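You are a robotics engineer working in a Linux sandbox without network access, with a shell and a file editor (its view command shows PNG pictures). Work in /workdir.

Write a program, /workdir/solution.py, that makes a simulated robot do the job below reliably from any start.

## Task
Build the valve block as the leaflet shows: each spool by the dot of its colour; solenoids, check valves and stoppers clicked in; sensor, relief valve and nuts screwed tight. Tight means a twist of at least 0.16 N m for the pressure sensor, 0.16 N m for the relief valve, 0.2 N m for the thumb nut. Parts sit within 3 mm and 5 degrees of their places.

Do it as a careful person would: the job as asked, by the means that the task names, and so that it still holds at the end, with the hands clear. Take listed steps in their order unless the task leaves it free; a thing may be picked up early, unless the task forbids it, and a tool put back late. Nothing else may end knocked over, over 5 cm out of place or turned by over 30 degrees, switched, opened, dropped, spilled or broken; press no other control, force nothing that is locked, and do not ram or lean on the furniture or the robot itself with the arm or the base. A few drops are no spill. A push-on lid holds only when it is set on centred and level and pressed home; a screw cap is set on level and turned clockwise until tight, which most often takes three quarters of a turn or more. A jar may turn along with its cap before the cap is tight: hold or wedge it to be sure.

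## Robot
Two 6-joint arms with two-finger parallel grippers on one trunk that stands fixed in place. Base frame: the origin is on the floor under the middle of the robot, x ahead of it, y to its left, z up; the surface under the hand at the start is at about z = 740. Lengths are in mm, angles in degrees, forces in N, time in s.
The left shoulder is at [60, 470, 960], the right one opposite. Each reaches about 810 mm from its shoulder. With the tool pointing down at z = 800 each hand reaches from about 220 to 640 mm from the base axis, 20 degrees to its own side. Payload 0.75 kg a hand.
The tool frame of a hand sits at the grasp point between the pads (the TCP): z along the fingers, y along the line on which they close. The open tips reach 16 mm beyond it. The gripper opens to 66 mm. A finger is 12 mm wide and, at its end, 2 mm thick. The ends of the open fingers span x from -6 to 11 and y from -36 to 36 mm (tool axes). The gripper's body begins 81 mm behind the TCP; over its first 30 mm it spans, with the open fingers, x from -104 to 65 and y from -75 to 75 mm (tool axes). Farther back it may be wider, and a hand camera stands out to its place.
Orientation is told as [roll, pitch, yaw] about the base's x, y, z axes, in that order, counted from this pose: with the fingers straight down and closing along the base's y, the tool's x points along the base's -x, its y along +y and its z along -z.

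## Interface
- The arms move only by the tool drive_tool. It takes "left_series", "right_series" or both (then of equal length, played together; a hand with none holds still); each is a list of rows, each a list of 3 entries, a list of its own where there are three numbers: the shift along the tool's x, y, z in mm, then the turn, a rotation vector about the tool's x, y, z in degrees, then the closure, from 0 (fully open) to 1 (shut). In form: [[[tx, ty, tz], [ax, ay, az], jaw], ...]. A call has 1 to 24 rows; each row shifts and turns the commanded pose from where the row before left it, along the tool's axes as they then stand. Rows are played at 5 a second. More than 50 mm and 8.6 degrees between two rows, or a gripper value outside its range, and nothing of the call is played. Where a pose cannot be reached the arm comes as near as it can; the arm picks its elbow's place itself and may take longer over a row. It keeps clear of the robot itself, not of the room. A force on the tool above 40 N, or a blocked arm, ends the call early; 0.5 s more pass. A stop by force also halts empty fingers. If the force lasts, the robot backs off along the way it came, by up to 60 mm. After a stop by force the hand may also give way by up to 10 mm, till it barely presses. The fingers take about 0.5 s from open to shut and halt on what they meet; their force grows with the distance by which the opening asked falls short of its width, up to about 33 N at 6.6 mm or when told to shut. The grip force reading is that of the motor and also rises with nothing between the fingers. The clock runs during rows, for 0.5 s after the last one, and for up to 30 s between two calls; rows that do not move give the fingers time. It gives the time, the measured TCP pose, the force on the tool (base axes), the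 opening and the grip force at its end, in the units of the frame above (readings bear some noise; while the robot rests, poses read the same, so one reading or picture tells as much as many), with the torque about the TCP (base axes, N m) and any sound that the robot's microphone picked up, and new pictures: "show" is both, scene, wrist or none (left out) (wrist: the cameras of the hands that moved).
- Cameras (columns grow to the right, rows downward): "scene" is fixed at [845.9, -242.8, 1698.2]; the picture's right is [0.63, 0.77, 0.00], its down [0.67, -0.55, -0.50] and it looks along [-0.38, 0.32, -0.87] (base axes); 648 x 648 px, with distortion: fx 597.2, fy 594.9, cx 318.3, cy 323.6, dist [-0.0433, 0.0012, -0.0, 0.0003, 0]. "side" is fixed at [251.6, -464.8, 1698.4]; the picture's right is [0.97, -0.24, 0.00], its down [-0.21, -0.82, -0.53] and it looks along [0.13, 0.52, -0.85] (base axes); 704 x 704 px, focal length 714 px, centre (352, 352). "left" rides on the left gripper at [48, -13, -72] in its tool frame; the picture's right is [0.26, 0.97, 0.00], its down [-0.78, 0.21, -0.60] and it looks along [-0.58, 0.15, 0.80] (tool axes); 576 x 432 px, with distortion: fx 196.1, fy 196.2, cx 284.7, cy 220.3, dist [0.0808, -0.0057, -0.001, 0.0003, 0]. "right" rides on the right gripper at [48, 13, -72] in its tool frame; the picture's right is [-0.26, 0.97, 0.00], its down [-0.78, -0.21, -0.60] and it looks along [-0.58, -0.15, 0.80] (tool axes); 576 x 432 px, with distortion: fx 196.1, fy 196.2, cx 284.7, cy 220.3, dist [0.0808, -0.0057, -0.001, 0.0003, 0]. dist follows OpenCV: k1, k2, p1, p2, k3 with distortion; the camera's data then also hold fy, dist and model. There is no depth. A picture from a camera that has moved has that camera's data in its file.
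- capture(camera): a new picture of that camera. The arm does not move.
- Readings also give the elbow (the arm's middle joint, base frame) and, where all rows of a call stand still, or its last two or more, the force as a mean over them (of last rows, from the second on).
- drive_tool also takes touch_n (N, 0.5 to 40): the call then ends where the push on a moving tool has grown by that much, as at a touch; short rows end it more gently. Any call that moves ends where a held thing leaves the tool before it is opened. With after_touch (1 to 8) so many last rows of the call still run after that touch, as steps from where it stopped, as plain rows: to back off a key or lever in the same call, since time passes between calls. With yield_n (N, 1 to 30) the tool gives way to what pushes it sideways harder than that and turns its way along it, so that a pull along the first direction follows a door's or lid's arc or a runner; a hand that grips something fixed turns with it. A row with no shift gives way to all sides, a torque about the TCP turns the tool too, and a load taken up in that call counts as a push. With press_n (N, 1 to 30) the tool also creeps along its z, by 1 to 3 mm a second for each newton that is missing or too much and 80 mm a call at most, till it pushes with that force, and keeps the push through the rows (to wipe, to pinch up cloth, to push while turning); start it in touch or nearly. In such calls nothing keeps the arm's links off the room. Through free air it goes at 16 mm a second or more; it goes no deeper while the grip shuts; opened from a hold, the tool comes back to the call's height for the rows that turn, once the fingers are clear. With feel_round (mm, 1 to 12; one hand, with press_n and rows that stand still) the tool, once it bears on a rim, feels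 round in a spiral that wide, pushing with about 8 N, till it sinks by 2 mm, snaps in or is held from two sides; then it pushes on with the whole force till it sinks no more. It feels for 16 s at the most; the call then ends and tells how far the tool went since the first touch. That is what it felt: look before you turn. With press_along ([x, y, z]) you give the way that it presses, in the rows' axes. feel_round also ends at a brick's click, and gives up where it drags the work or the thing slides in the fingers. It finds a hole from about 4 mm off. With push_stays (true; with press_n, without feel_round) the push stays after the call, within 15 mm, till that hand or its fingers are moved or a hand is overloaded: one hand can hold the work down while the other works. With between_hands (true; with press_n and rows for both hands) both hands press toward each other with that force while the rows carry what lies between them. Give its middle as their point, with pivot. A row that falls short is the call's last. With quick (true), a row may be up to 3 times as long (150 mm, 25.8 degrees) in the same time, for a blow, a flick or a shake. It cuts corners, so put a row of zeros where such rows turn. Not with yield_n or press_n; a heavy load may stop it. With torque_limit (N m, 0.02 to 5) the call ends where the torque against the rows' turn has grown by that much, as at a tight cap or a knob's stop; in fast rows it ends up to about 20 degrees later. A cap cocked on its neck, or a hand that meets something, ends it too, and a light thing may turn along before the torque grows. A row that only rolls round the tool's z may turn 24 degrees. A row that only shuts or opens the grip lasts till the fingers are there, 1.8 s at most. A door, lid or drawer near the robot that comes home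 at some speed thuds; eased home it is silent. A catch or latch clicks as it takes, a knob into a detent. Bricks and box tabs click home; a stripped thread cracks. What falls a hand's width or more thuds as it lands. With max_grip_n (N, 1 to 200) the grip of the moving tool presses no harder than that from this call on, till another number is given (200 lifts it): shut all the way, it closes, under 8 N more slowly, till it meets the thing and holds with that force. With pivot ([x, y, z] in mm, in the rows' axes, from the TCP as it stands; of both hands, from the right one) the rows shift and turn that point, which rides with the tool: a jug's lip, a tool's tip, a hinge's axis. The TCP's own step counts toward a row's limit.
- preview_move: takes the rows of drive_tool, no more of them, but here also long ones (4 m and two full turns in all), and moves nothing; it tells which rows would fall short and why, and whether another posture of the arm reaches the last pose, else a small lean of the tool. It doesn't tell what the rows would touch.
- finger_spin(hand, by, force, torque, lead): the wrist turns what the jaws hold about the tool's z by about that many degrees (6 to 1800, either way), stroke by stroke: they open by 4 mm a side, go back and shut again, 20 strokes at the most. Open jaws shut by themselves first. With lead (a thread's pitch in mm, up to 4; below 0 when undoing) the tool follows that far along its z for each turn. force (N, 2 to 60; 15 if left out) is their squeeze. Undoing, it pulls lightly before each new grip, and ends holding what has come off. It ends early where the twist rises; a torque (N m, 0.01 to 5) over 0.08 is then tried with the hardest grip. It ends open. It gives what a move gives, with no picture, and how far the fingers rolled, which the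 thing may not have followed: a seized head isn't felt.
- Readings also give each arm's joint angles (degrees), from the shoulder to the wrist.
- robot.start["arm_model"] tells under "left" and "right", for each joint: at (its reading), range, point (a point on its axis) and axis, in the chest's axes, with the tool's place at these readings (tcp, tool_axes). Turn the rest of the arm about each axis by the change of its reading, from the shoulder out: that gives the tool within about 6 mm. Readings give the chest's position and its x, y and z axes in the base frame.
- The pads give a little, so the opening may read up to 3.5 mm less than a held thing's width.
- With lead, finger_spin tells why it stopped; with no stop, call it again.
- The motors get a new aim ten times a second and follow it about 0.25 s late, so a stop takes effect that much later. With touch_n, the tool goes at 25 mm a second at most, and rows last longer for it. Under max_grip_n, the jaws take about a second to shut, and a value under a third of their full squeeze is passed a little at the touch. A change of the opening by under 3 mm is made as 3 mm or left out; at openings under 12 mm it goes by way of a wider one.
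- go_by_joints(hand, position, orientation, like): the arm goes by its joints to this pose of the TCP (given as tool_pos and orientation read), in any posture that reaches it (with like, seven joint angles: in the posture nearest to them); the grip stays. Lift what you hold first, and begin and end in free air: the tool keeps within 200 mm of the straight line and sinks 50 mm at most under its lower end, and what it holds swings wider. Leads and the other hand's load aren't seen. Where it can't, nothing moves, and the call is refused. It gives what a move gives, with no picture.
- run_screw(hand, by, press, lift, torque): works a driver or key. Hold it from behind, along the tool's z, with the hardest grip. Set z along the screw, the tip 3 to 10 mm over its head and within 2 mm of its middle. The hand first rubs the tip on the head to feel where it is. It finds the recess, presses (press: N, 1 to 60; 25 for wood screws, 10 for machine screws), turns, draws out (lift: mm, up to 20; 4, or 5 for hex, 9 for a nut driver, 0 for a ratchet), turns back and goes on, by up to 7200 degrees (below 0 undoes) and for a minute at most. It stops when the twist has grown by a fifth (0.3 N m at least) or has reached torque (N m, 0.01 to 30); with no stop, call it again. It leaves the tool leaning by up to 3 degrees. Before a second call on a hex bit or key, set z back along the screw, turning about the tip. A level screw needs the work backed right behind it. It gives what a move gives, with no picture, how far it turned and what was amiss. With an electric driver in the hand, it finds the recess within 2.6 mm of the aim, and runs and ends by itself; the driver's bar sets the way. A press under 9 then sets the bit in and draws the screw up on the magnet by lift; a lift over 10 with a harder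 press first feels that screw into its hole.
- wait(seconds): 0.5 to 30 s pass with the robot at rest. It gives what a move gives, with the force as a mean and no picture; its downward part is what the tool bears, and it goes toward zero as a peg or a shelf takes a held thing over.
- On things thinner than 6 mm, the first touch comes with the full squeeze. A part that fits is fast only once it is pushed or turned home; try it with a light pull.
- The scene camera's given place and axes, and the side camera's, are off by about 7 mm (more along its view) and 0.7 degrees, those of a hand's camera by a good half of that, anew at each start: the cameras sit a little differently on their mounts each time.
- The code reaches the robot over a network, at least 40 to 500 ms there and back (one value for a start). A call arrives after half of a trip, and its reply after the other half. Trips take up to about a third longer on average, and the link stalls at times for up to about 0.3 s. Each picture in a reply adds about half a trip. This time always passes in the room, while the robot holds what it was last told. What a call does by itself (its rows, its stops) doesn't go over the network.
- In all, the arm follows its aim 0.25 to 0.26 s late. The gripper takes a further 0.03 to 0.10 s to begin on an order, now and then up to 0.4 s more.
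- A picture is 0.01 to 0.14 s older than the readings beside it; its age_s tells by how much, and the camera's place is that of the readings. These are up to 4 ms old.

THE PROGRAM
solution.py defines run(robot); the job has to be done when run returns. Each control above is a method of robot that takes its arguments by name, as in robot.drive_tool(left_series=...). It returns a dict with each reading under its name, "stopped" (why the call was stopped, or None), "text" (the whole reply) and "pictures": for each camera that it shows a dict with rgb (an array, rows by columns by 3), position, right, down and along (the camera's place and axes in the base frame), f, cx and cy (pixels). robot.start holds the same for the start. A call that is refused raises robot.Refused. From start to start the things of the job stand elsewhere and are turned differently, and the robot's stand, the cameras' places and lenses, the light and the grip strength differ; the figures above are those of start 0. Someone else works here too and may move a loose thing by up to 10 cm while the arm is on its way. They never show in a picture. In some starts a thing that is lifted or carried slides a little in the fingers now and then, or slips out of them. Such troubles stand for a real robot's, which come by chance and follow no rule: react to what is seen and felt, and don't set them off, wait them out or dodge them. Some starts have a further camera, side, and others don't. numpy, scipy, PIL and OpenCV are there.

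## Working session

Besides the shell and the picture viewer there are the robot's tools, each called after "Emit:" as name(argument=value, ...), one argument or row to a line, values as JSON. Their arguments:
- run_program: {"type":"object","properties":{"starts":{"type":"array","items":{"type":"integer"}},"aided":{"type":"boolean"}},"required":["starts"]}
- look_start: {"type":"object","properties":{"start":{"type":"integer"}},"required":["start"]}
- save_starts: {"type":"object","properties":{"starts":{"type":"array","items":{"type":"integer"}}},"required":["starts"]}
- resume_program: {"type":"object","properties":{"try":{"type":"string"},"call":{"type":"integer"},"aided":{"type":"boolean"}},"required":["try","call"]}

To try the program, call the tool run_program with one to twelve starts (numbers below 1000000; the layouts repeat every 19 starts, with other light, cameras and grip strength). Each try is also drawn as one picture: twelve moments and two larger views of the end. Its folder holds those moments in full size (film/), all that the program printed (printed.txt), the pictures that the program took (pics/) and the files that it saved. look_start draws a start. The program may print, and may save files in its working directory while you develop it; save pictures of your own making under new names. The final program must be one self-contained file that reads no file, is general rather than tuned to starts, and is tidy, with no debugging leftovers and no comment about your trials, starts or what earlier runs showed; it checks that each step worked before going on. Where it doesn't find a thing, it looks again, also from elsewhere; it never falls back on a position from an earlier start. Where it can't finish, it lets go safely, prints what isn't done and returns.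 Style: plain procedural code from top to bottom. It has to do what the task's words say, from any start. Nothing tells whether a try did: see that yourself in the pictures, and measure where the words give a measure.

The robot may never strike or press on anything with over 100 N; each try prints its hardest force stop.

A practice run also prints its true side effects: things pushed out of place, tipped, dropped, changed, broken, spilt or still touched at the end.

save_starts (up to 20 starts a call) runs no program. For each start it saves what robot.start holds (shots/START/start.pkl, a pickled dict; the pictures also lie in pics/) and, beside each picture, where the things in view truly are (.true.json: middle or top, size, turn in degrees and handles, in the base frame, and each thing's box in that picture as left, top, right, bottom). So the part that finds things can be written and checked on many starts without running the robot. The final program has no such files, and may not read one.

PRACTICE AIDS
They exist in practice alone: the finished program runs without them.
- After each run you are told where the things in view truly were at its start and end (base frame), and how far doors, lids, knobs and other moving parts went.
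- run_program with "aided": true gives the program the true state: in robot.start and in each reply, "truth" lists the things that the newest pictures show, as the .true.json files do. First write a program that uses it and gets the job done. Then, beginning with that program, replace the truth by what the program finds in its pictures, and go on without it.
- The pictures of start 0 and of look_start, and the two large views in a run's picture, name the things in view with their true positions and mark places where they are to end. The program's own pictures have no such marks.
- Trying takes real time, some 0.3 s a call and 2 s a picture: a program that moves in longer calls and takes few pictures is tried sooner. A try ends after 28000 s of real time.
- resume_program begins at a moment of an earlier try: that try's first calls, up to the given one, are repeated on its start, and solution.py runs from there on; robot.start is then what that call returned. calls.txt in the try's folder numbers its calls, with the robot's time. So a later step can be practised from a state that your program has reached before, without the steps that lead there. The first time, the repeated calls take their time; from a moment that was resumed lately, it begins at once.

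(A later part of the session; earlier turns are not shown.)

```bash
cd /workdir && cat src/60_handling.py
```

```text
# ---------------------------------------------------------------- taking up and putting down

def height_over(hand, p):
    return pose_now(hand)[0][2] - p[2]


def grasp_pose(move):
    """The grasp of a move with the tool pose for it, from where the part is now thought to be."""
    part = move["part"]
    held, axis = loosened(grasp(part["kind"], move["grasp"]), part["axis"], move["slip"])
    return (held,) + tool_for(held, part["p"], axis, move["line"])


def pick_cost(move, wider=0.0):
    (held, p, axes), part = grasp_pose(move), move["part"]
    return tool_cost(move["hand"], p[None], axes[None], HOVER, held["opening"][None] + wider, obstacles(part), floor_under(part["p"]))[0]


def look_before(move):
    """Goes over the part of a move and measures it and its neighbours. Tells whether the move still holds."""
    hand, part = move["hand"], move["part"]
    (held, p, axes), cost, before = grasp_pose(move), pick_cost(move), dict(part)
    hover = postures(hand, p + way_in(axes) * HOVER, axes)
    set_order(hand)
    eye = camera_pose(hand, hover - ARM[hand]["error"][:6], ARM[hand]["error"])[0]
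    views = [view for view in best_views(STATE["looks"], part["p"], 3)
             if np.linalg.norm(view["p"] - part["p"]) < 260 and angle_between(view["p"] - part["p"], eye - part["p"]) > 30][:1]
    views = views or look_from_aside(hand, part, [eye], hover)
    roomy = arm_clearance(hand, obstacles(), hover[None], finger_points(FULL_OPENING))[0] >= 8
    opening = FULL_OPENING if roomy else held["opening"]
    views.append(view_from(hand, hover, obstacles(), opening))
    if len(best_views(views, part["p"], 2)) < 2:
        views += look_from_aside(hand, part, [view["p"] for view in views], hover)
        ARM[hand]["jaw"] = closure(opening)
        travel(hand, hover, obstacles())
    review(views, part)
    STATE["looks"] = views if is_loose(part) else []
    moved, swung = np.linalg.norm(part["p"] - before["p"]), angle_between(part["axis"], before["axis"])
    if moved < 2 and swung < 110 / half_length(part["kind"]) and pick_cost(move) >= cost + 2.5:
        part.update(p=before["p"], axis=before["axis"])
    return is_loose(part) and moved < 20 and swung < 12 and pick_cost(move) < cost + 2.5


def sink(hand, p, axes, way):
    """Goes the last bit down to a tool pose. Gives the height at which the tool stays over it."""
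    above = max(height_over(hand, p), 1.0) / way[2]
    steer(hand, postures(hand, p + way * np.outer([0.7, 0.4, 0.2, 0.07, 0], above), axes))
    extra = 0.0
    for _ in range(2):
        if height_over(hand, p) > 0.8 and ARM[hand]["force"][2] < 8:
            extra += min(height_over(hand, p), 2.5)
            steer(hand, postures(hand, (p - UP * extra)[None], axes))
    return height_over(hand, p)


def withdraw(hand, height=HOVER, **options):
    """Lifts the tool clear of what lies between the fingers."""
    p, axes = pose_now(hand)
    path = posture(hand, p + way_in(axes) * np.outer([0.05, 0.12, 0.25, 0.45, 0.7, 1], height), axes)
    path = path[~np.isnan(path).any(1)]
    return steer(hand, path if len(path) else [joints_now(hand) - [0, 5, 0, 0, 0, 0]], **options)


def still_held(hand):
    held = ARM[hand]["held"]
    if not max(min(held["grip"], held["width"] - 1) - 3.5, 2.5) < ARM[hand]["width"] < held["grip"] + 3.5:
        raise Trouble("the %s slipped in the fingers" % held["kind"])


def lift(hand, height=HOVER):
    """Lifts the held part, and lets go of it if it is stuck."""
    held, (p, axes) = ARM[hand]["held"], pose_now(hand)
    if withdraw(hand, height)["stopped"] and height_over(hand, p) < 10:
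        STATE["loose"] = STATE["loose"] + [loose_part(held["kind"], p + axes @ held["p"], axes @ held["axis"])]
        let_go(hand)
        raise Trouble("the %s did not come up" % held["kind"])


def take_up(move):
    """Grips the part of a move and lifts it."""
    hand, part = move["hand"], move["part"]
    (held, p, axes), cost = grasp_pose(move), pick_cost(move)
    opening = held["opening"] + max(wider for wider in (0, 3, 6, 10) if pick_cost(move, wider) <= cost + 0.9)
    ARM[hand]["jaw"], STATE["looks"] = closure(opening), []
    part.update(sure=False, failed=part.get("failed", 0) + blame(hand, held))
    home_in(hand, p + way_in(axes) * 17, axes, GRIP_POINT, 1.8, way_in(axes))
    short = sink(hand, p, axes, way_in(axes))
    if short > np.clip(13 - held["depth"], 3.5, 5.5):
        withdraw(hand)
        raise Trouble("the fingers did not get down beside the " + part["kind"])
    if short > 1.5 and ARM[hand]["force"][2] > 5:
        relax(hand)
    p, axes = pose_now(hand)
    set_opening(hand, 0, 3)
    p = p + UP * height_over(hand, p)
    thickest = max(held["width"], 2 * stack(part["kind"])[2].max() - 1.5)
    if not max(held["width"] - 7, 3) < ARM[hand]["width"] < thickest + 3:
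        set_opening(hand, max(opening, ARM[hand]["width"] + 7), 2)
        withdraw(hand)
        raise Trouble("the fingers missed the " + part["kind"])
    if not any(move["slip"]) and not held["axis"][1]:
        held.update(p=axes.T @ (part["p"] - p) * [1, 0, 1], axis=unit(axes.T @ part["axis"] * [1, 0, 1]))
    ARM[hand]["held"] = {**held, "p": held["p"] * [1, 0, 1], "grip": ARM[hand]["width"], "origin": part, "line": move["line"]}
    STATE["loose"] = but(STATE["loose"], part)
    lift(hand)
    still_held(hand)


def let_go(hand, **options):
    """Opens the fingers as far as there is room for them and takes them away."""
    width = max(ARM[hand]["held"]["width"], ARM[hand]["width"])
    relax(hand)
    set_opening(hand, width + 7.5, 2)
    if width + 2 < ARM[hand]["width"] < width + 5.5:
        set_opening(hand, ARM[hand]["width"] - 1, 2)
    ARM[hand]["held"] = None
    return withdraw(hand, **options)


def lower(hand, p, axes, goal, push=0.0, step=3.0):
    """Leads the tool straight down to a height over p, with a push that grows on the way. Gives the height reached."""
    height = max(height_over(hand, p), goal)
    count = max(int((height - goal) / step) + 1, 3 if push else 1)
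    share = np.arange(1, count + 1) / count
    steer(hand, postures(hand, p + np.outer(height + share * (goal - height), UP), axes), push=push * share)
    return height_over(hand, p)


def put_down(hand, end, line):
    """Sets the held part down on the bench. If it has swung up in the fingers, the tool goes on till it touches."""
    p, axes = tool_for(ARM[hand]["held"], end["p"], end["axis"], line)
    travel(hand, postures(hand, p + UP * HOVER, axes), obstacles(), 1, "wrist")
    steer(hand, postures(hand, p + np.outer([30, 18, 11, 7], UP), axes))
    if ARM[hand]["width"] < 2.5:
        raise Trouble("the %s fell out of the fingers" % end["kind"])
    room = (p + finger_points(ARM[hand]["width"]) @ axes.T)[..., 2].min() - floor_under(end["p"])
    for depth in [3, 5.5] + list(np.arange(10, room - 1, 4)):
        if lower(hand, p, axes, -depth) > 1.5 - depth:
            break
    STATE["loose"] = STATE["loose"] + [loose_part(end["kind"], end["p"], end["axis"])]
    let_go(hand)


def clear_hands():
    """Sets down what a hand still holds, or notes where it has lost it. Failing that, a part goes back to where it lay."""
    for hand, arm in ARM.items():
        held, (p, axes) = arm["held"], pose_now(hand)
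        if held is None:
            continue
        part = {"kind": held["kind"], "p": p + axes @ held["p"], "axis": axes @ held["axis"]}
        if arm["width"] < 2.5:
            arm["held"], STATE["last seen"][held["kind"]] = None, part["p"]
            withdraw(hand)
            continue
        held["tries"] = held.get("tries", int(np.linalg.norm(part["p"] - held["origin"]["p"]) < HOVER + 15)) + 1
        move = plan_move(part, seats_of(held["kind"]), 1, False, hand) if held["tries"] % 2 else {"cost": np.inf}
        put_down(hand, *((move["end"], move["end line"]) if np.isfinite(move["cost"]) else (held["origin"], held["line"])))


def push_aside(move):
    """Takes up the part of a move and pushes another one along the bench with it."""
    hand, pushed = move["hand"], move["pushed"]
    take_up(move)
    path, axes = tool_for(ARM[hand]["held"], move["path"], move["end axis"], move["end line"])
    travel(hand, postures(hand, path[0] + UP * HOVER, axes), obstacles())
    still_held(hand)
    home_in(hand, path[0] + UP * 12, axes, GRIP_POINT, 2.0)
    if sink(hand, path[0], axes, UP) < 4:
        steer(hand, postures(hand, np.linspace(*path, int(np.linalg.norm(path[1] - path[0]) / 4) + 2), axes))
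        pushed["p"] = pushed["p"] + move["shift"]
    pushed.update(sure=False, failed=0, pushed=True)
    withdraw(hand)


# ---------------------------------------------------------------- fitting

def feel_for_hole(hand, p, axes):
    """Lets the arm feel round for a hole. Gives the place p, shifted to where it found one."""
    relax(hand)
    if not play(hand, [], 3, press_n=10, feel_round=4, press_along=(axes.T @ -UP).tolist())["stopped"]:
        set_order(hand)
    return np.append(pose_now(hand)[0][:2], p[2])


def gets_past(hand, p, axes, depth):
    """Lowers the held part, with a light push if need be. Tells whether it gets down to a height over p, or clicks."""
    began = STATE["time"]
    return any(lower(hand, p, axes, depth - 1, push) < depth + 2 or STATE["click"] > began for push in (0, 5))


def find_hole(hand, kind, p, axes):
    """Comes down on a hole, and then on places round it, till the held part enters. Gives that place, or None."""
    held, (meets, release, _) = ARM[hand]["held"], FITS[kind]
    tip = held["p"] - held["axis"] * half_length(kind) * (kind != "strap")
    for k in [0] + list(range(14)):
        place = p + about(2, 137.5 * k)[0] * 1.15 * np.sqrt(k)
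        home_in(hand, place + UP * (meets + 5), axes, tip, 0.9)
        if height_over(hand, p) > max(meets, 0) + 12 or ARM[hand]["width"] < 2.5:
            break
        if gets_past(hand, place, axes, max(meets - 5, release)):
            return place
    return None


def push_till_click(hand, kind, p, axes, began):
    """Pushes the held part home. Tells whether it clicked, or else stands so deep in its hole that it may be let go."""
    release = FITS[kind][1]
    for push in (8, 16, 21, 25):
        if STATE["click"] <= began and ARM[hand]["width"] > 2.5:
            if lower(hand, p, axes, max(release - 2, height_over(hand, p) - (14 if push < 10 else 4)), push, 4) > -3.5:
                break
    return STATE["click"] > began or height_over(hand, p) < 0.6 * release


def lead_in(hand, kind, p, axes):
    """Leads the held part from over its hole down to where it is let go. Tells whether it got far enough."""
    release, began = FITS[kind][1], STATE["time"]
    p = find_hole(hand, kind, p, axes)
    if p is None:
        return False
    if kind in INNER_EDGES and STATE["click"] <= began:
        depth = max(INNER_EDGES[kind] - 5, release)
        if not gets_past(hand, p, axes, depth):
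            p = feel_for_hole(hand, p, axes)
            if height_over(hand, p) > depth + 2.5 and STATE["click"] <= began:
                return False
    if kind in CLICKING:
        return push_till_click(hand, kind, p, axes, began)
    for push in (0, 4, 8):
        if height_over(hand, p) > release + 1.5:
            lower(hand, p, axes, max(release - 0.5, height_over(hand, p) - 14), push, 5)
    if height_over(hand, p) > release + 4:
        p = feel_for_hole(hand, p, axes)
    if height_over(hand, p) < release - 3:
        lower(hand, p, axes, release)
    return height_over(hand, p) < release + 4


def held_by_hole(hand):
    """Tries the held part gently to both sides. Tells whether its hole stops it, and leaves it in the middle."""
    relax(hand)
    p, axes = pose_now(hand)
    side, ends = unit(axes[:, 1] * [1, 1, 0]), []
    for shifts in ([2, 4, 6], [0, -3, -6]):
        steer(hand, postures(hand, p + np.outer(shifts, side), axes))
        ends.append((pose_now(hand)[0] - p) @ side)
    steer(hand, postures(hand, p[None] + side * np.mean(ends), axes))
    return ends[0] - ends[1] < 6


def check_seated(hand, part, view):
    """Makes sure that a part is seen in its seat, in the view at hand or else in one more from aside."""
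    for _ in range(2):
        rating = rated(part, [free_pixels(view, STATE["loose"])])
        if rating["share"] > -0.2 and rating["seen"] > 0.04:
            return
        view = (look_from_aside(hand, part, [view["p"]], joints_now(hand)) + [view])[0]
    if rated(part, [free_pixels(view, STATE["loose"])])["share"] < -0.2:
        take_back(part)


def put_in(hand, seat, line):
    """Brings the held part over its seat and leads it in."""
    held, kind, hover = ARM[hand]["held"], seat["kind"], max(FITS[seat["kind"]][0], 0) + 26
    p, axes = tool_for(held, raised_to(seat, 0), seat["axis"], line)
    travel(hand, postures(hand, p + UP * hover, axes), obstacles(), 1, "wrist")
    still_held(hand)
    began = STATE["time"]
    entered = lead_in(hand, kind, p, axes) and ARM[hand]["width"] > 2.5
    if not (entered and (STATE["click"] > began or held_by_hole(hand))):
        STATE["failed"][kind] = STATE["failed"].get(kind, 0) + blame(hand, held)
        relax(hand)
        lift(hand, max(hover - height_over(hand, p), 15))
        raise Trouble("the %s did not go in" % kind)
    clicked = STATE["click"] > began
    part = {**seat, "seat": seat, "done": clicked if kind in CLICKING else kind not in THREADS, "turned": 0.0, "attempts": 0}
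    part["p"] = raised_to(seat, THREADS[kind][1]) if kind in THREADS else seat["p"]
    STATE["fitted"].append(part)
    view = hand_view(hand, let_go(hand, rest=1, show="wrist"))
    if kind not in CLICKING:
        check_seated(hand, part, view)


def take_back(part):
    """Counts a part as loose again and finds out where it is."""
    loose = loose_part(part["kind"], part["p"], part["axis"])
    STATE["fitted"], STATE["loose"] = but(STATE["fitted"], part), STATE["loose"] + [loose]
    inspect(loose)
    raise Trouble("the %s is not in its seat" % part["kind"])


def press_home(part):
    """Pushes a part down with the shut fingertips till it clicks."""
    kind, began = part["kind"], STATE["time"]
    yaw, pitch = (a.ravel() for a in np.meshgrid(np.arange(-180, 180, 15.0), np.arange(-30, 31, 5.0)))
    axes = np.concatenate([tool_axes(yaw, pitch), tool_axes(yaw) @ about(0, pitch)])
    p, maps = part["p"] + UP * half_length(kind) - axes @ FINGERTIP, obstacles(part)
    costs = np.array([tool_cost(hand, p, axes, HOVER, 0 * p[:, 0], maps, TABLE_Z) for hand in SIDE])
    side, k = np.unravel_index((costs + STATE["random"].random(costs.shape) * part["attempts"]).argmin(), costs.shape)
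    hand, p, axes = list(SIDE)[side], p[k], axes[k]
    part["attempts"] += 1
    take_turn(hand)
    ARM[hand]["jaw"] = 1.0
    travel(hand, postures(hand, p + UP * HOVER, axes), obstacles())
    home_in(hand, p + UP * (4 - FITS[kind][2]), axes, FINGERTIP, 1.2)
    for push in (5, 16, 24, 30, 36):
        if STATE["click"] <= began and height_over(hand, p) > -4:
            lower(hand, p, axes, max(-1, height_over(hand, p) - (24 if push < 10 else 5)), push, 4)
    gone = height_over(hand, p) <= -4
    relax(hand)
    withdraw(hand)
    part["done"] = STATE["click"] > began
    if not part["done"] and (gone or part["attempts"] > 1):
        take_back(part)


def turning_grasp(part):
    """The hand, grasp and cross lines, in clockwise order, for the longest easy stroke round an upright part."""
    kind, maps, best = part["kind"], obstacles(part), (np.inf,)
    table, lines = grasps(kind), ring(48)[::-1]
    for index in np.nonzero(table["usual"] & (table["axis"][:, 2] < -0.75) & (table["cost"] == 0))[0]:
        held = grasp(kind, index)
        held["p"] = held["p"] - [3.5, 0, 0]
        p, axes = tool_for(held, part["seat"]["p"] - UP * 1.2, UP, lines)
        for hand in SIDE:
            costs = tool_cost(hand, p, axes, 33, np.full(len(p), held["width"] + 7.5), maps, STATE["fixture"]["block"][2])
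            q = posture(hand, p, axes)
            for count in (37, 31, 25, 22, 19, 16, 13, 10, 7):
                runs = (np.arange(len(p))[:, None] + np.arange(count)) % len(p)
                smooth = np.nan_to_num(np.abs(np.diff(q[runs], axis=1)), nan=99).max((1, 2)) < 25
                total = np.where(smooth, costs[runs].max(1) + 75 / count + abs(held["axis"][0]) * 12, np.inf)
                total += STATE["random"].random(len(total)) * 5 * part["attempts"]
                if total.min() < best[0]:
                    best = (total.min(), hand, held, lines[runs[total.argmin()]])
    if not np.isfinite(best[0]):
        raise Trouble("no hand can turn the " + kind)
    return best[1:]


def screw_tight(part):
    """Turns a part clockwise, stroke by stroke, till it has run down its thread and the twist stops two fresh strokes at once."""
    kind, (hand, held, lines) = part["kind"], turning_grasp(part)
    (whole, takes), stroke, opening, stops = THREADS[kind], 7.5 * (len(lines) - 1), held["width"] + 7.5, 0
    p, axes = tool_for(held, part["p"], UP, lines[0])
    part["attempts"] += 1
    take_turn(hand)
    ARM[hand]["jaw"] = closure(opening)
    travel(hand, postures(hand, p + UP * HOVER, axes), obstacles())
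    home_in(hand, p + UP * 20, axes, GRIP_POINT, 1.0)
    sink(hand, p, axes, UP)
    for _ in range(int(1.7 * whole / stroke) + 5):
        part["p"] = raised_to(part["seat"], np.interp(part["turned"] + stroke / 2, [0, whole], [takes, FITS[kind][2]]))
        path = postures(hand, *tool_for(held, part["p"] - UP * 1.2, UP, lines))
        quick = bool(part["turned"] + stroke + 90 < whole and not stops)
        ARM[hand]["jaw"] = 1.0
        reply = steer(hand, path[3::3] if quick else path[1:], pause=1, quick=quick, torque_limit=TIGHTENING_TORQUE)
        gripped, reached = ARM[hand]["width"] > held["width"] - 6, np.abs(path - joints_now(hand)).max(1).argmin()
        part["turned"] += 7.5 * reached * gripped
        stops = stops + 1 if "torque" in str(reply["stopped"]) and reached < 8 else 0
        ARM[hand]["jaw"] = closure(opening)
        if stops == 2 or not gripped:
            break
        steer(hand, path[:reached + 1:3][::-1], pause=1, quick=True)
    set_opening(hand, opening, 2)
    view = hand_view(hand, withdraw(hand, rest=1, show="wrist"))
    if not gripped:
        take_back(part)
    if stops < 2 or part["turned"] < 0.94 * whole and part["attempts"] < 4:
        check_seated(hand, part, view)
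        raise Trouble("the %s does not get tight" % kind)
    part.update(p=part["seat"]["p"], done=True)
    print("The %s is tight after %.0f degrees." % (kind, part["turned"]))
```

```bash
cd /workdir && cat t86.py; cat sg.py; python3 sg.py 031 111 30 56 | cut -c1-260
```

```text
import sys; sys.path.insert(0,'dev')
from off import *
V,L=session('runs/027_start54',[]); STATE['seats']=sum(leaflet_steps(),[]); S=STATE['seats']
STATE['fitted']=[dict(s,seat=s,done=True) for s in S[:9]+[S[10]]]
STATE['loose']=[q for q in STATE['loose'] if q['kind'] in ('strainer','sensor','relief valve','check valve','stopper') and q['p'][1]<-280]
B=STATE['fixture']['block']; print(B,STATE['leaflet'])
for ax in [UP,-UP]+list(ring(8)):
    part=loose_part('nut',on_fixture('block',[80,-68,0])*[1,1,0]+[0,0,753],ax); STATE['loose'].append(part)
    c,l,s=pick_costs(part,obstacles(part),3); i=np.unravel_index(c.argmin(),c.shape); g=grasp('nut',i[1])
    m=best_move([part],[S[9]]); t=time.time(); pm=plan_push(part) if not np.isfinite(m['cost']) else {'cost':-1}
    print(ax,'pick %.0f'%c.min(),np.isfinite(c).sum(),g['axis'],s[i],'move %.0f'%m['cost'],'push %.0f'%pm['cost'],'%.0fs'%(time.time()-t)); STATE['loose'].pop()
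import sys,re
# sg.py run start a b [pattern]: compact log lines of the calls a..b
for l in open(f'runs/{sys.argv[1]}_start{sys.argv[2]}/log.txt'):
    m=re.match(r'\[(\d+)\|\d+\]',l)
    if m and int(sys.argv[3])<=int(m.group(1))<=int(sys.argv[4]) and re.search(sys.argv[5] if len(sys.argv)>5 else '',l):
        print(m.group(1),re.sub(r'; the commanded pose is now.*?(?= e | nt|$)','',re.sub(r' +',' ',l[m.end():].strip())).replace('stopped in row','stop').replace('(left hand)','').replace('(right hand)','')[:140])
30 . l 7 22.5,470.2,108.0 m 0.6,0.6,0.3 F -2,1,-0 T0.01 w66.0 PIC
31 . l 11 178.8,388.3,107.5 m -1.2,-1.3,-0.2 F -4,1,-1 T-0.06 w66.0 PIC
32 . l 11 -50.7,324.6,108.8 m -1.7,-0.4,1.1 F 3,-2,-1 T-0.03 w66.0 PIC
32 loose <strap 320,-100,760 t90 y89 sh0.75>
32 loose <solenoid 349,143,754 t90 y94 sh0.55>
32 loose <solenoid 572,-50,754 t90 y48 sh0.56>
32 loose <solenoid 590,42,754 t90 y-61 sh0.57>
32 loose <solenoid 613,147,755 t86 y-109 sh0.50>
32 loose <relief valve 519,-352,774 t0 y0 sh0.64>
32 loose <blue spool 583,282,765 t0 y0 sh0.47>
32 loose <blue spool 368,205,764 t0 y0 sh0.53>
32 loose <stopper 324,-396,750 t90 y-99 sh0.56>
32 loose <stopper 424,-552,751 t90 y-60 sh0.49>
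32 loose <strainer 551,-169,764 t0 y0 sh0.49>
32 loose <nut 568,-257,753 t0 y0 sh0.63>
32 loose <nut 486,-226,766 t0 y0 sh0.61>
32 loose <check valve 291,-254,748 t90 y-55 sh0.56>
32 loose <sensor 606,-155,753 t90 y126 sh0.58>
32 loose <check valve 379,-295,749 t90 y-106 sh0.41>
32 loose <red spool 457,52,764 t0 y0 sh0.41>
32 loose <red spool 461,146,768 t0 y0 sh0.27>
32 rss 292 {66.0: 'red spool', 22.0: 'blue spool', -22.0: 'red spool', -66.0: 'blue spool'} {'block': array([ 444.72, -101.09, 797.17, -0.28]),
32 fetch_early [10]
32 do_step [<red spool 467,-35,784 t0 y0> <red spool 467,-123,784 t0 y0>]
32 best_move [<red spool 457,52,764 t0 y0 sh0.41> <red spool 461,146,768 t0 y0 sh0.27>] [<red spool 467,-35,784 t0 y0> <red spool 467,-123,784 
32 = best_move <right red spool 457,52,764 b-23 cost 0/3 -> seat 467,-35,784>
32 look_before <right red spool 457,52,764 b-23 cost 0/3 -> seat 467,-35,784>
33 . r 0 -147.0,-459.2,221.9 m -2.3,-0.3,-0.9 F -1,1,-1 T-0.03 w66.0
34 . l 9 -146.9,663.3,224.2 m -2.2,2.2,1.3 F 2,1,0 T0.03 w66.0
35 . r 21 19.0,124.0,39.2 m 0.7,1.6,-0.5 F -4,-4,0 T-0.03 w66.0 PIC
36 . r 13 10.1,153.4,39.9 m -1.7,0.3,0.3 F -4,-6,-0 T0.03 w21.8 PIC
36 review [2] <red spool 457,52,764 t0 y0 sh0.41>
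36 measure <red spool 456,52,764 t0 y0 sh0.15 sn0.61> 2 e 0.1,-0.1,0.0 t0 y-7
36 measure <stopper 475,61,753 t157 y60 sh0.39 sn0.88> 1 nt
36 = look_before False
36 search red spool
37 . r 20 -145.8,-459.1,222.3 m -1.1,-0.2,-0.5 F 2,-0,1 T-0.05 w21.8
38 . l 14 -0.1,212.7,108.5 m -3.2,-5.3,0.7 F -3,2,0 T0.01 w66.0 PIC
39 . l 11 -47.9,93.6,108.3 m -0.4,-1.4,0.4 F -3,4,-1 T-0.05 w66.0 PIC
40 . l 13 56.2,167.3,108.8 m 0.4,0.5,1.0 F -4,3,-0 T-0.03 w66.0 PIC
40 measure <red spool 457,52,764 t0 y0 sh0.51 sn0.57> 3 e -0.2,0.1,0.2 t0 y-7
40 loose <strap 320,-100,760 t90 y89 sh0.75>
40 loose <solenoid 349,143,754 t90 y94 sh0.55>
40 loose <solenoid 572,-50,754 t90 y48 sh0.56>
40 loose <solenoid 590,42,754 t90 y-61 sh0.57>
40 loose <solenoid 613,147,755 t86 y-109 sh0.50>
40 loose <relief valve 519,-352,774 t0 y0 sh0.64>
40 loose <blue spool 583,282,765 t0 y0 sh0.47>
40 loose <blue spool 368,205,764 t0 y0 sh0.53>
40 loose <stopper 324,-396,750 t90 y-99 sh0.56>
40 loose <stopper 424,-552,751 t90 y-60 sh0.49>
40 loose <strainer 551,-169,764 t0 y0 sh0.49>
40 loose <nut 568,-257,753 t0 y0 sh0.63>
40 loose <nut 486,-226,766 t0 y0 sh0.61>
40 loose <check valve 291,-254,748 t90 y-55 sh0.56>
40 loose <sensor 606,-155,753 t90 y126 sh0.58>
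40 loose <check valve 379,-295,749 t90 y-106 sh0.41>
40 loose <red spool 461,146,768 t0 y0 sh0.27>
40 loose <red spool 457,52,764 t0 y0 sh0.51>
40 best_move [<red spool 461,146,768 t0 y0 sh0.27> <red spool 457,52,764 t0 y0 sh0.51>] [<red spool 467,-35,784 t0 y0> <red spool 467,-123,784 
40 = best_move <right red spool 457,52,764 b-23 cost 0/3 -> seat 467,-35,784>
40 look_before <right red spool 457,52,764 b-23 cost 0/3 -> seat 467,-35,784>
41 . r 0 -148.4,-458.5,220.6 m -3.7,0.4,-2.2 F 0,0,-1 T0.03 w21.8
42 . l 14 -144.1,662.0,224.6 m 0.7,0.9,1.8 F 2,0,1 T0.00 w66.0
43 . r 20 14.9,121.7,39.3 m -3.2,-0.3,-0.1 F -3,-3,2 T0.02 w66.0 PIC
44 . r 14 11.2,154.5,40.9 m -0.5,1.9,1.5 F -2,-3,1 T0.04 w21.8 PIC
44 review [2] <red spool 457,52,764 t0 y0 sh0.51>
44 measure <red spool 456,52,764 t0 y0 sh0.07 sn0.61> 2 e 0.3,0.2,0.2 t0 y-7
44 measure <stopper 473,58,750 t90 y-157 sh0.28 sn1.02> 1 nt
44 = look_before False
44 search red spool
45 . r 18 9.7,62.6,107.7 m 0.7,-0.7,-0.1 F -2,-2,-1 T-0.02 w65.6 PIC
46 . r 16 -143.1,-461.6,223.5 m 1.6,-2.7,0.6 F 2,-1,1 T0.06 w65.6
47 . l 16 -23.0,246.2,107.9 m -0.2,0.2,0.0 F -2,2,-1 T0.03 w66.0 PIC
48 . l 11 -15.1,209.5,108.4 m 0.6,-0.4,0.6 F -3,2,-0 T-0.04 w66.0 PIC
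48 measure <red spool 458,50,764 t0 y0 sh0.60 sn0.60> 2 e -1.5,2.3,0.4 t0 y-7
48 loose <strap 320,-100,760 t90 y89 sh0.75>
48 loose <solenoid 349,143,754 t90 y94 sh0.55>
48 loose <solenoid 572,-50,754 t90 y48 sh0.56>
48 loose <solenoid 590,42,754 t90 y-61 sh0.57>
48 loose <solenoid 613,147,755 t86 y-109 sh0.50>
48 loose <relief valve 519,-352,774 t0 y0 sh0.64>
48 loose <blue spool 583,282,765 t0 y0 sh0.47>
48 loose <blue spool 368,205,764 t0 y0 sh0.53>
48 loose <stopper 324,-396,750 t90 y-99 sh0.56>
48 loose <stopper 424,-552,751 t90 y-60 sh0.49>
48 loose <strainer 551,-169,764 t0 y0 sh0.49>
48 loose <nut 568,-257,753 t0 y0 sh0.63>
48 loose <nut 486,-226,766 t0 y0 sh0.61>
48 loose <check valve 291,-254,748 t90 y-55 sh0.56>
48 loose <sensor 606,-155,753 t90 y126 sh0.58>
48 loose <check valve 379,-295,749 t90 y-106 sh0.41>
48 loose <red spool 461,146,768 t0 y0 sh0.27>
48 loose <red spool 458,50,764 t0 y0 sh0.60>
48 best_move [<red spool 461,146,768 t0 y0 sh0.27> <red spool 458,50,764 t0 y0 sh0.60>] [<red spool 467,-35,784 t0 y0> <red spool 467,-123,784 
48 = best_move <right red spool 458,50,764 b-23 cost 0/3 -> seat 467,-35,784>
48 look_before <right red spool 458,50,764 b-23 cost 0/3 -> seat 467,-35,784>
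49 . r 0 -145.1,-461.3,222.4 m -0.4,-2.4,-0.4 F 0,-1,-1 T0.01 w65.6
50 . l 12 -143.7,659.6,222.7 m 1.0,-1.5,-0.1 F 2,-0,0 T0.01 w66.0
51 . r 20 17.4,123.4,37.7 m -2.0,3.5,-1.6 F -3,-2,1 T-0.07 w65.6 PIC
52 . r 14 14.4,150.8,38.4 m 1.5,0.3,-0.8 F -4,-6,-0 T0.02 w21.8 PIC
52 review [2] <red spool 458,50,764 t0 y0 sh0.60>
52 measure <red spool 457,52,764 t0 y0 sh0.17 sn0.61> 2 e -0.1,0.4,0.1 t0 y-7
52 measure <stopper 474,60,750 t90 y-6 sh0.26 sn1.01> 1 nt
52 = look_before False
52 search red spool
53 . r 20 -144.3,-456.6,223.8 m 0.5,2.3,1.0 F 2,-1,0 T0.00 w21.8
54 . l 15 -84.9,166.5,107.0 m -1.8,-1.5,-0.8 F -1,3,-1 T-0.05 w66.0 PIC
55 . l 10 -80.5,136.8,108.1 m -2.0,0.1,0.3 F -2,5,-1 T0.04 w66.0 PIC
56 . l 17 16.4,116.7,107.9 m 0.1,0.4,0.1 F 4,-5,1 T-0.04 w66.0 PIC
56 measure <red spool 457,52,764 t0 y0 sh0.45 sn0.60> 3 e -0.4,-0.2,0.1 t0 y-7
56 loose <strap 320,-100,760 t90 y89 sh0.75>
56 loose <solenoid 349,143,754 t90 y94 sh0.55>
56 loose <solenoid 572,-50,754 t90 y48 sh0.56>
56 loose <solenoid 590,42,754 t90 y-61 sh0.57>
56 loose <solenoid 613,147,755 t86 y-109 sh0.50>
56 loose <relief valve 519,-352,774 t0 y0 sh0.64>
56 loose <blue spool 583,282,765 t0 y0 sh0.47>
56 loose <blue spool 368,205,764 t0 y0 sh0.53>
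56 loose <stopper 324,-396,750 t90 y-99 sh0.56>
56 loose <stopper 424,-552,751 t90 y-60 sh0.49>
56 loose <strainer 551,-169,764 t0 y0 sh0.49>
56 loose <nut 568,-257,753 t0 y0 sh0.63>
56 loose <nut 486,-226,766 t0 y0 sh0.61>
56 loose <check valve 291,-254,748 t90 y-55 sh0.56>
56 loose <sensor 606,-155,753 t90 y126 sh0.58>
56 loose <check valve 379,-295,749 t90 y-106 sh0.41>
56 loose <red spool 461,146,768 t0 y0 sh0.27>
56 loose <red spool 457,52,764 t0 y0 sh0.45>
56 best_move [<red spool 461,146,768 t0 y0 sh0.27> <red spool 457,52,764 t0 y0 sh0.45>] [<red spool 467,-35,784 t0 y0> <red spool 467,-123,784 
56 = best_move <right red spool 457,52,764 b-23 cost 0/3 -> seat 467,-35,784>
56 look_before <right red spool 457,52,764 b-23 cost 0/3 -> seat 467,-35,784>
```

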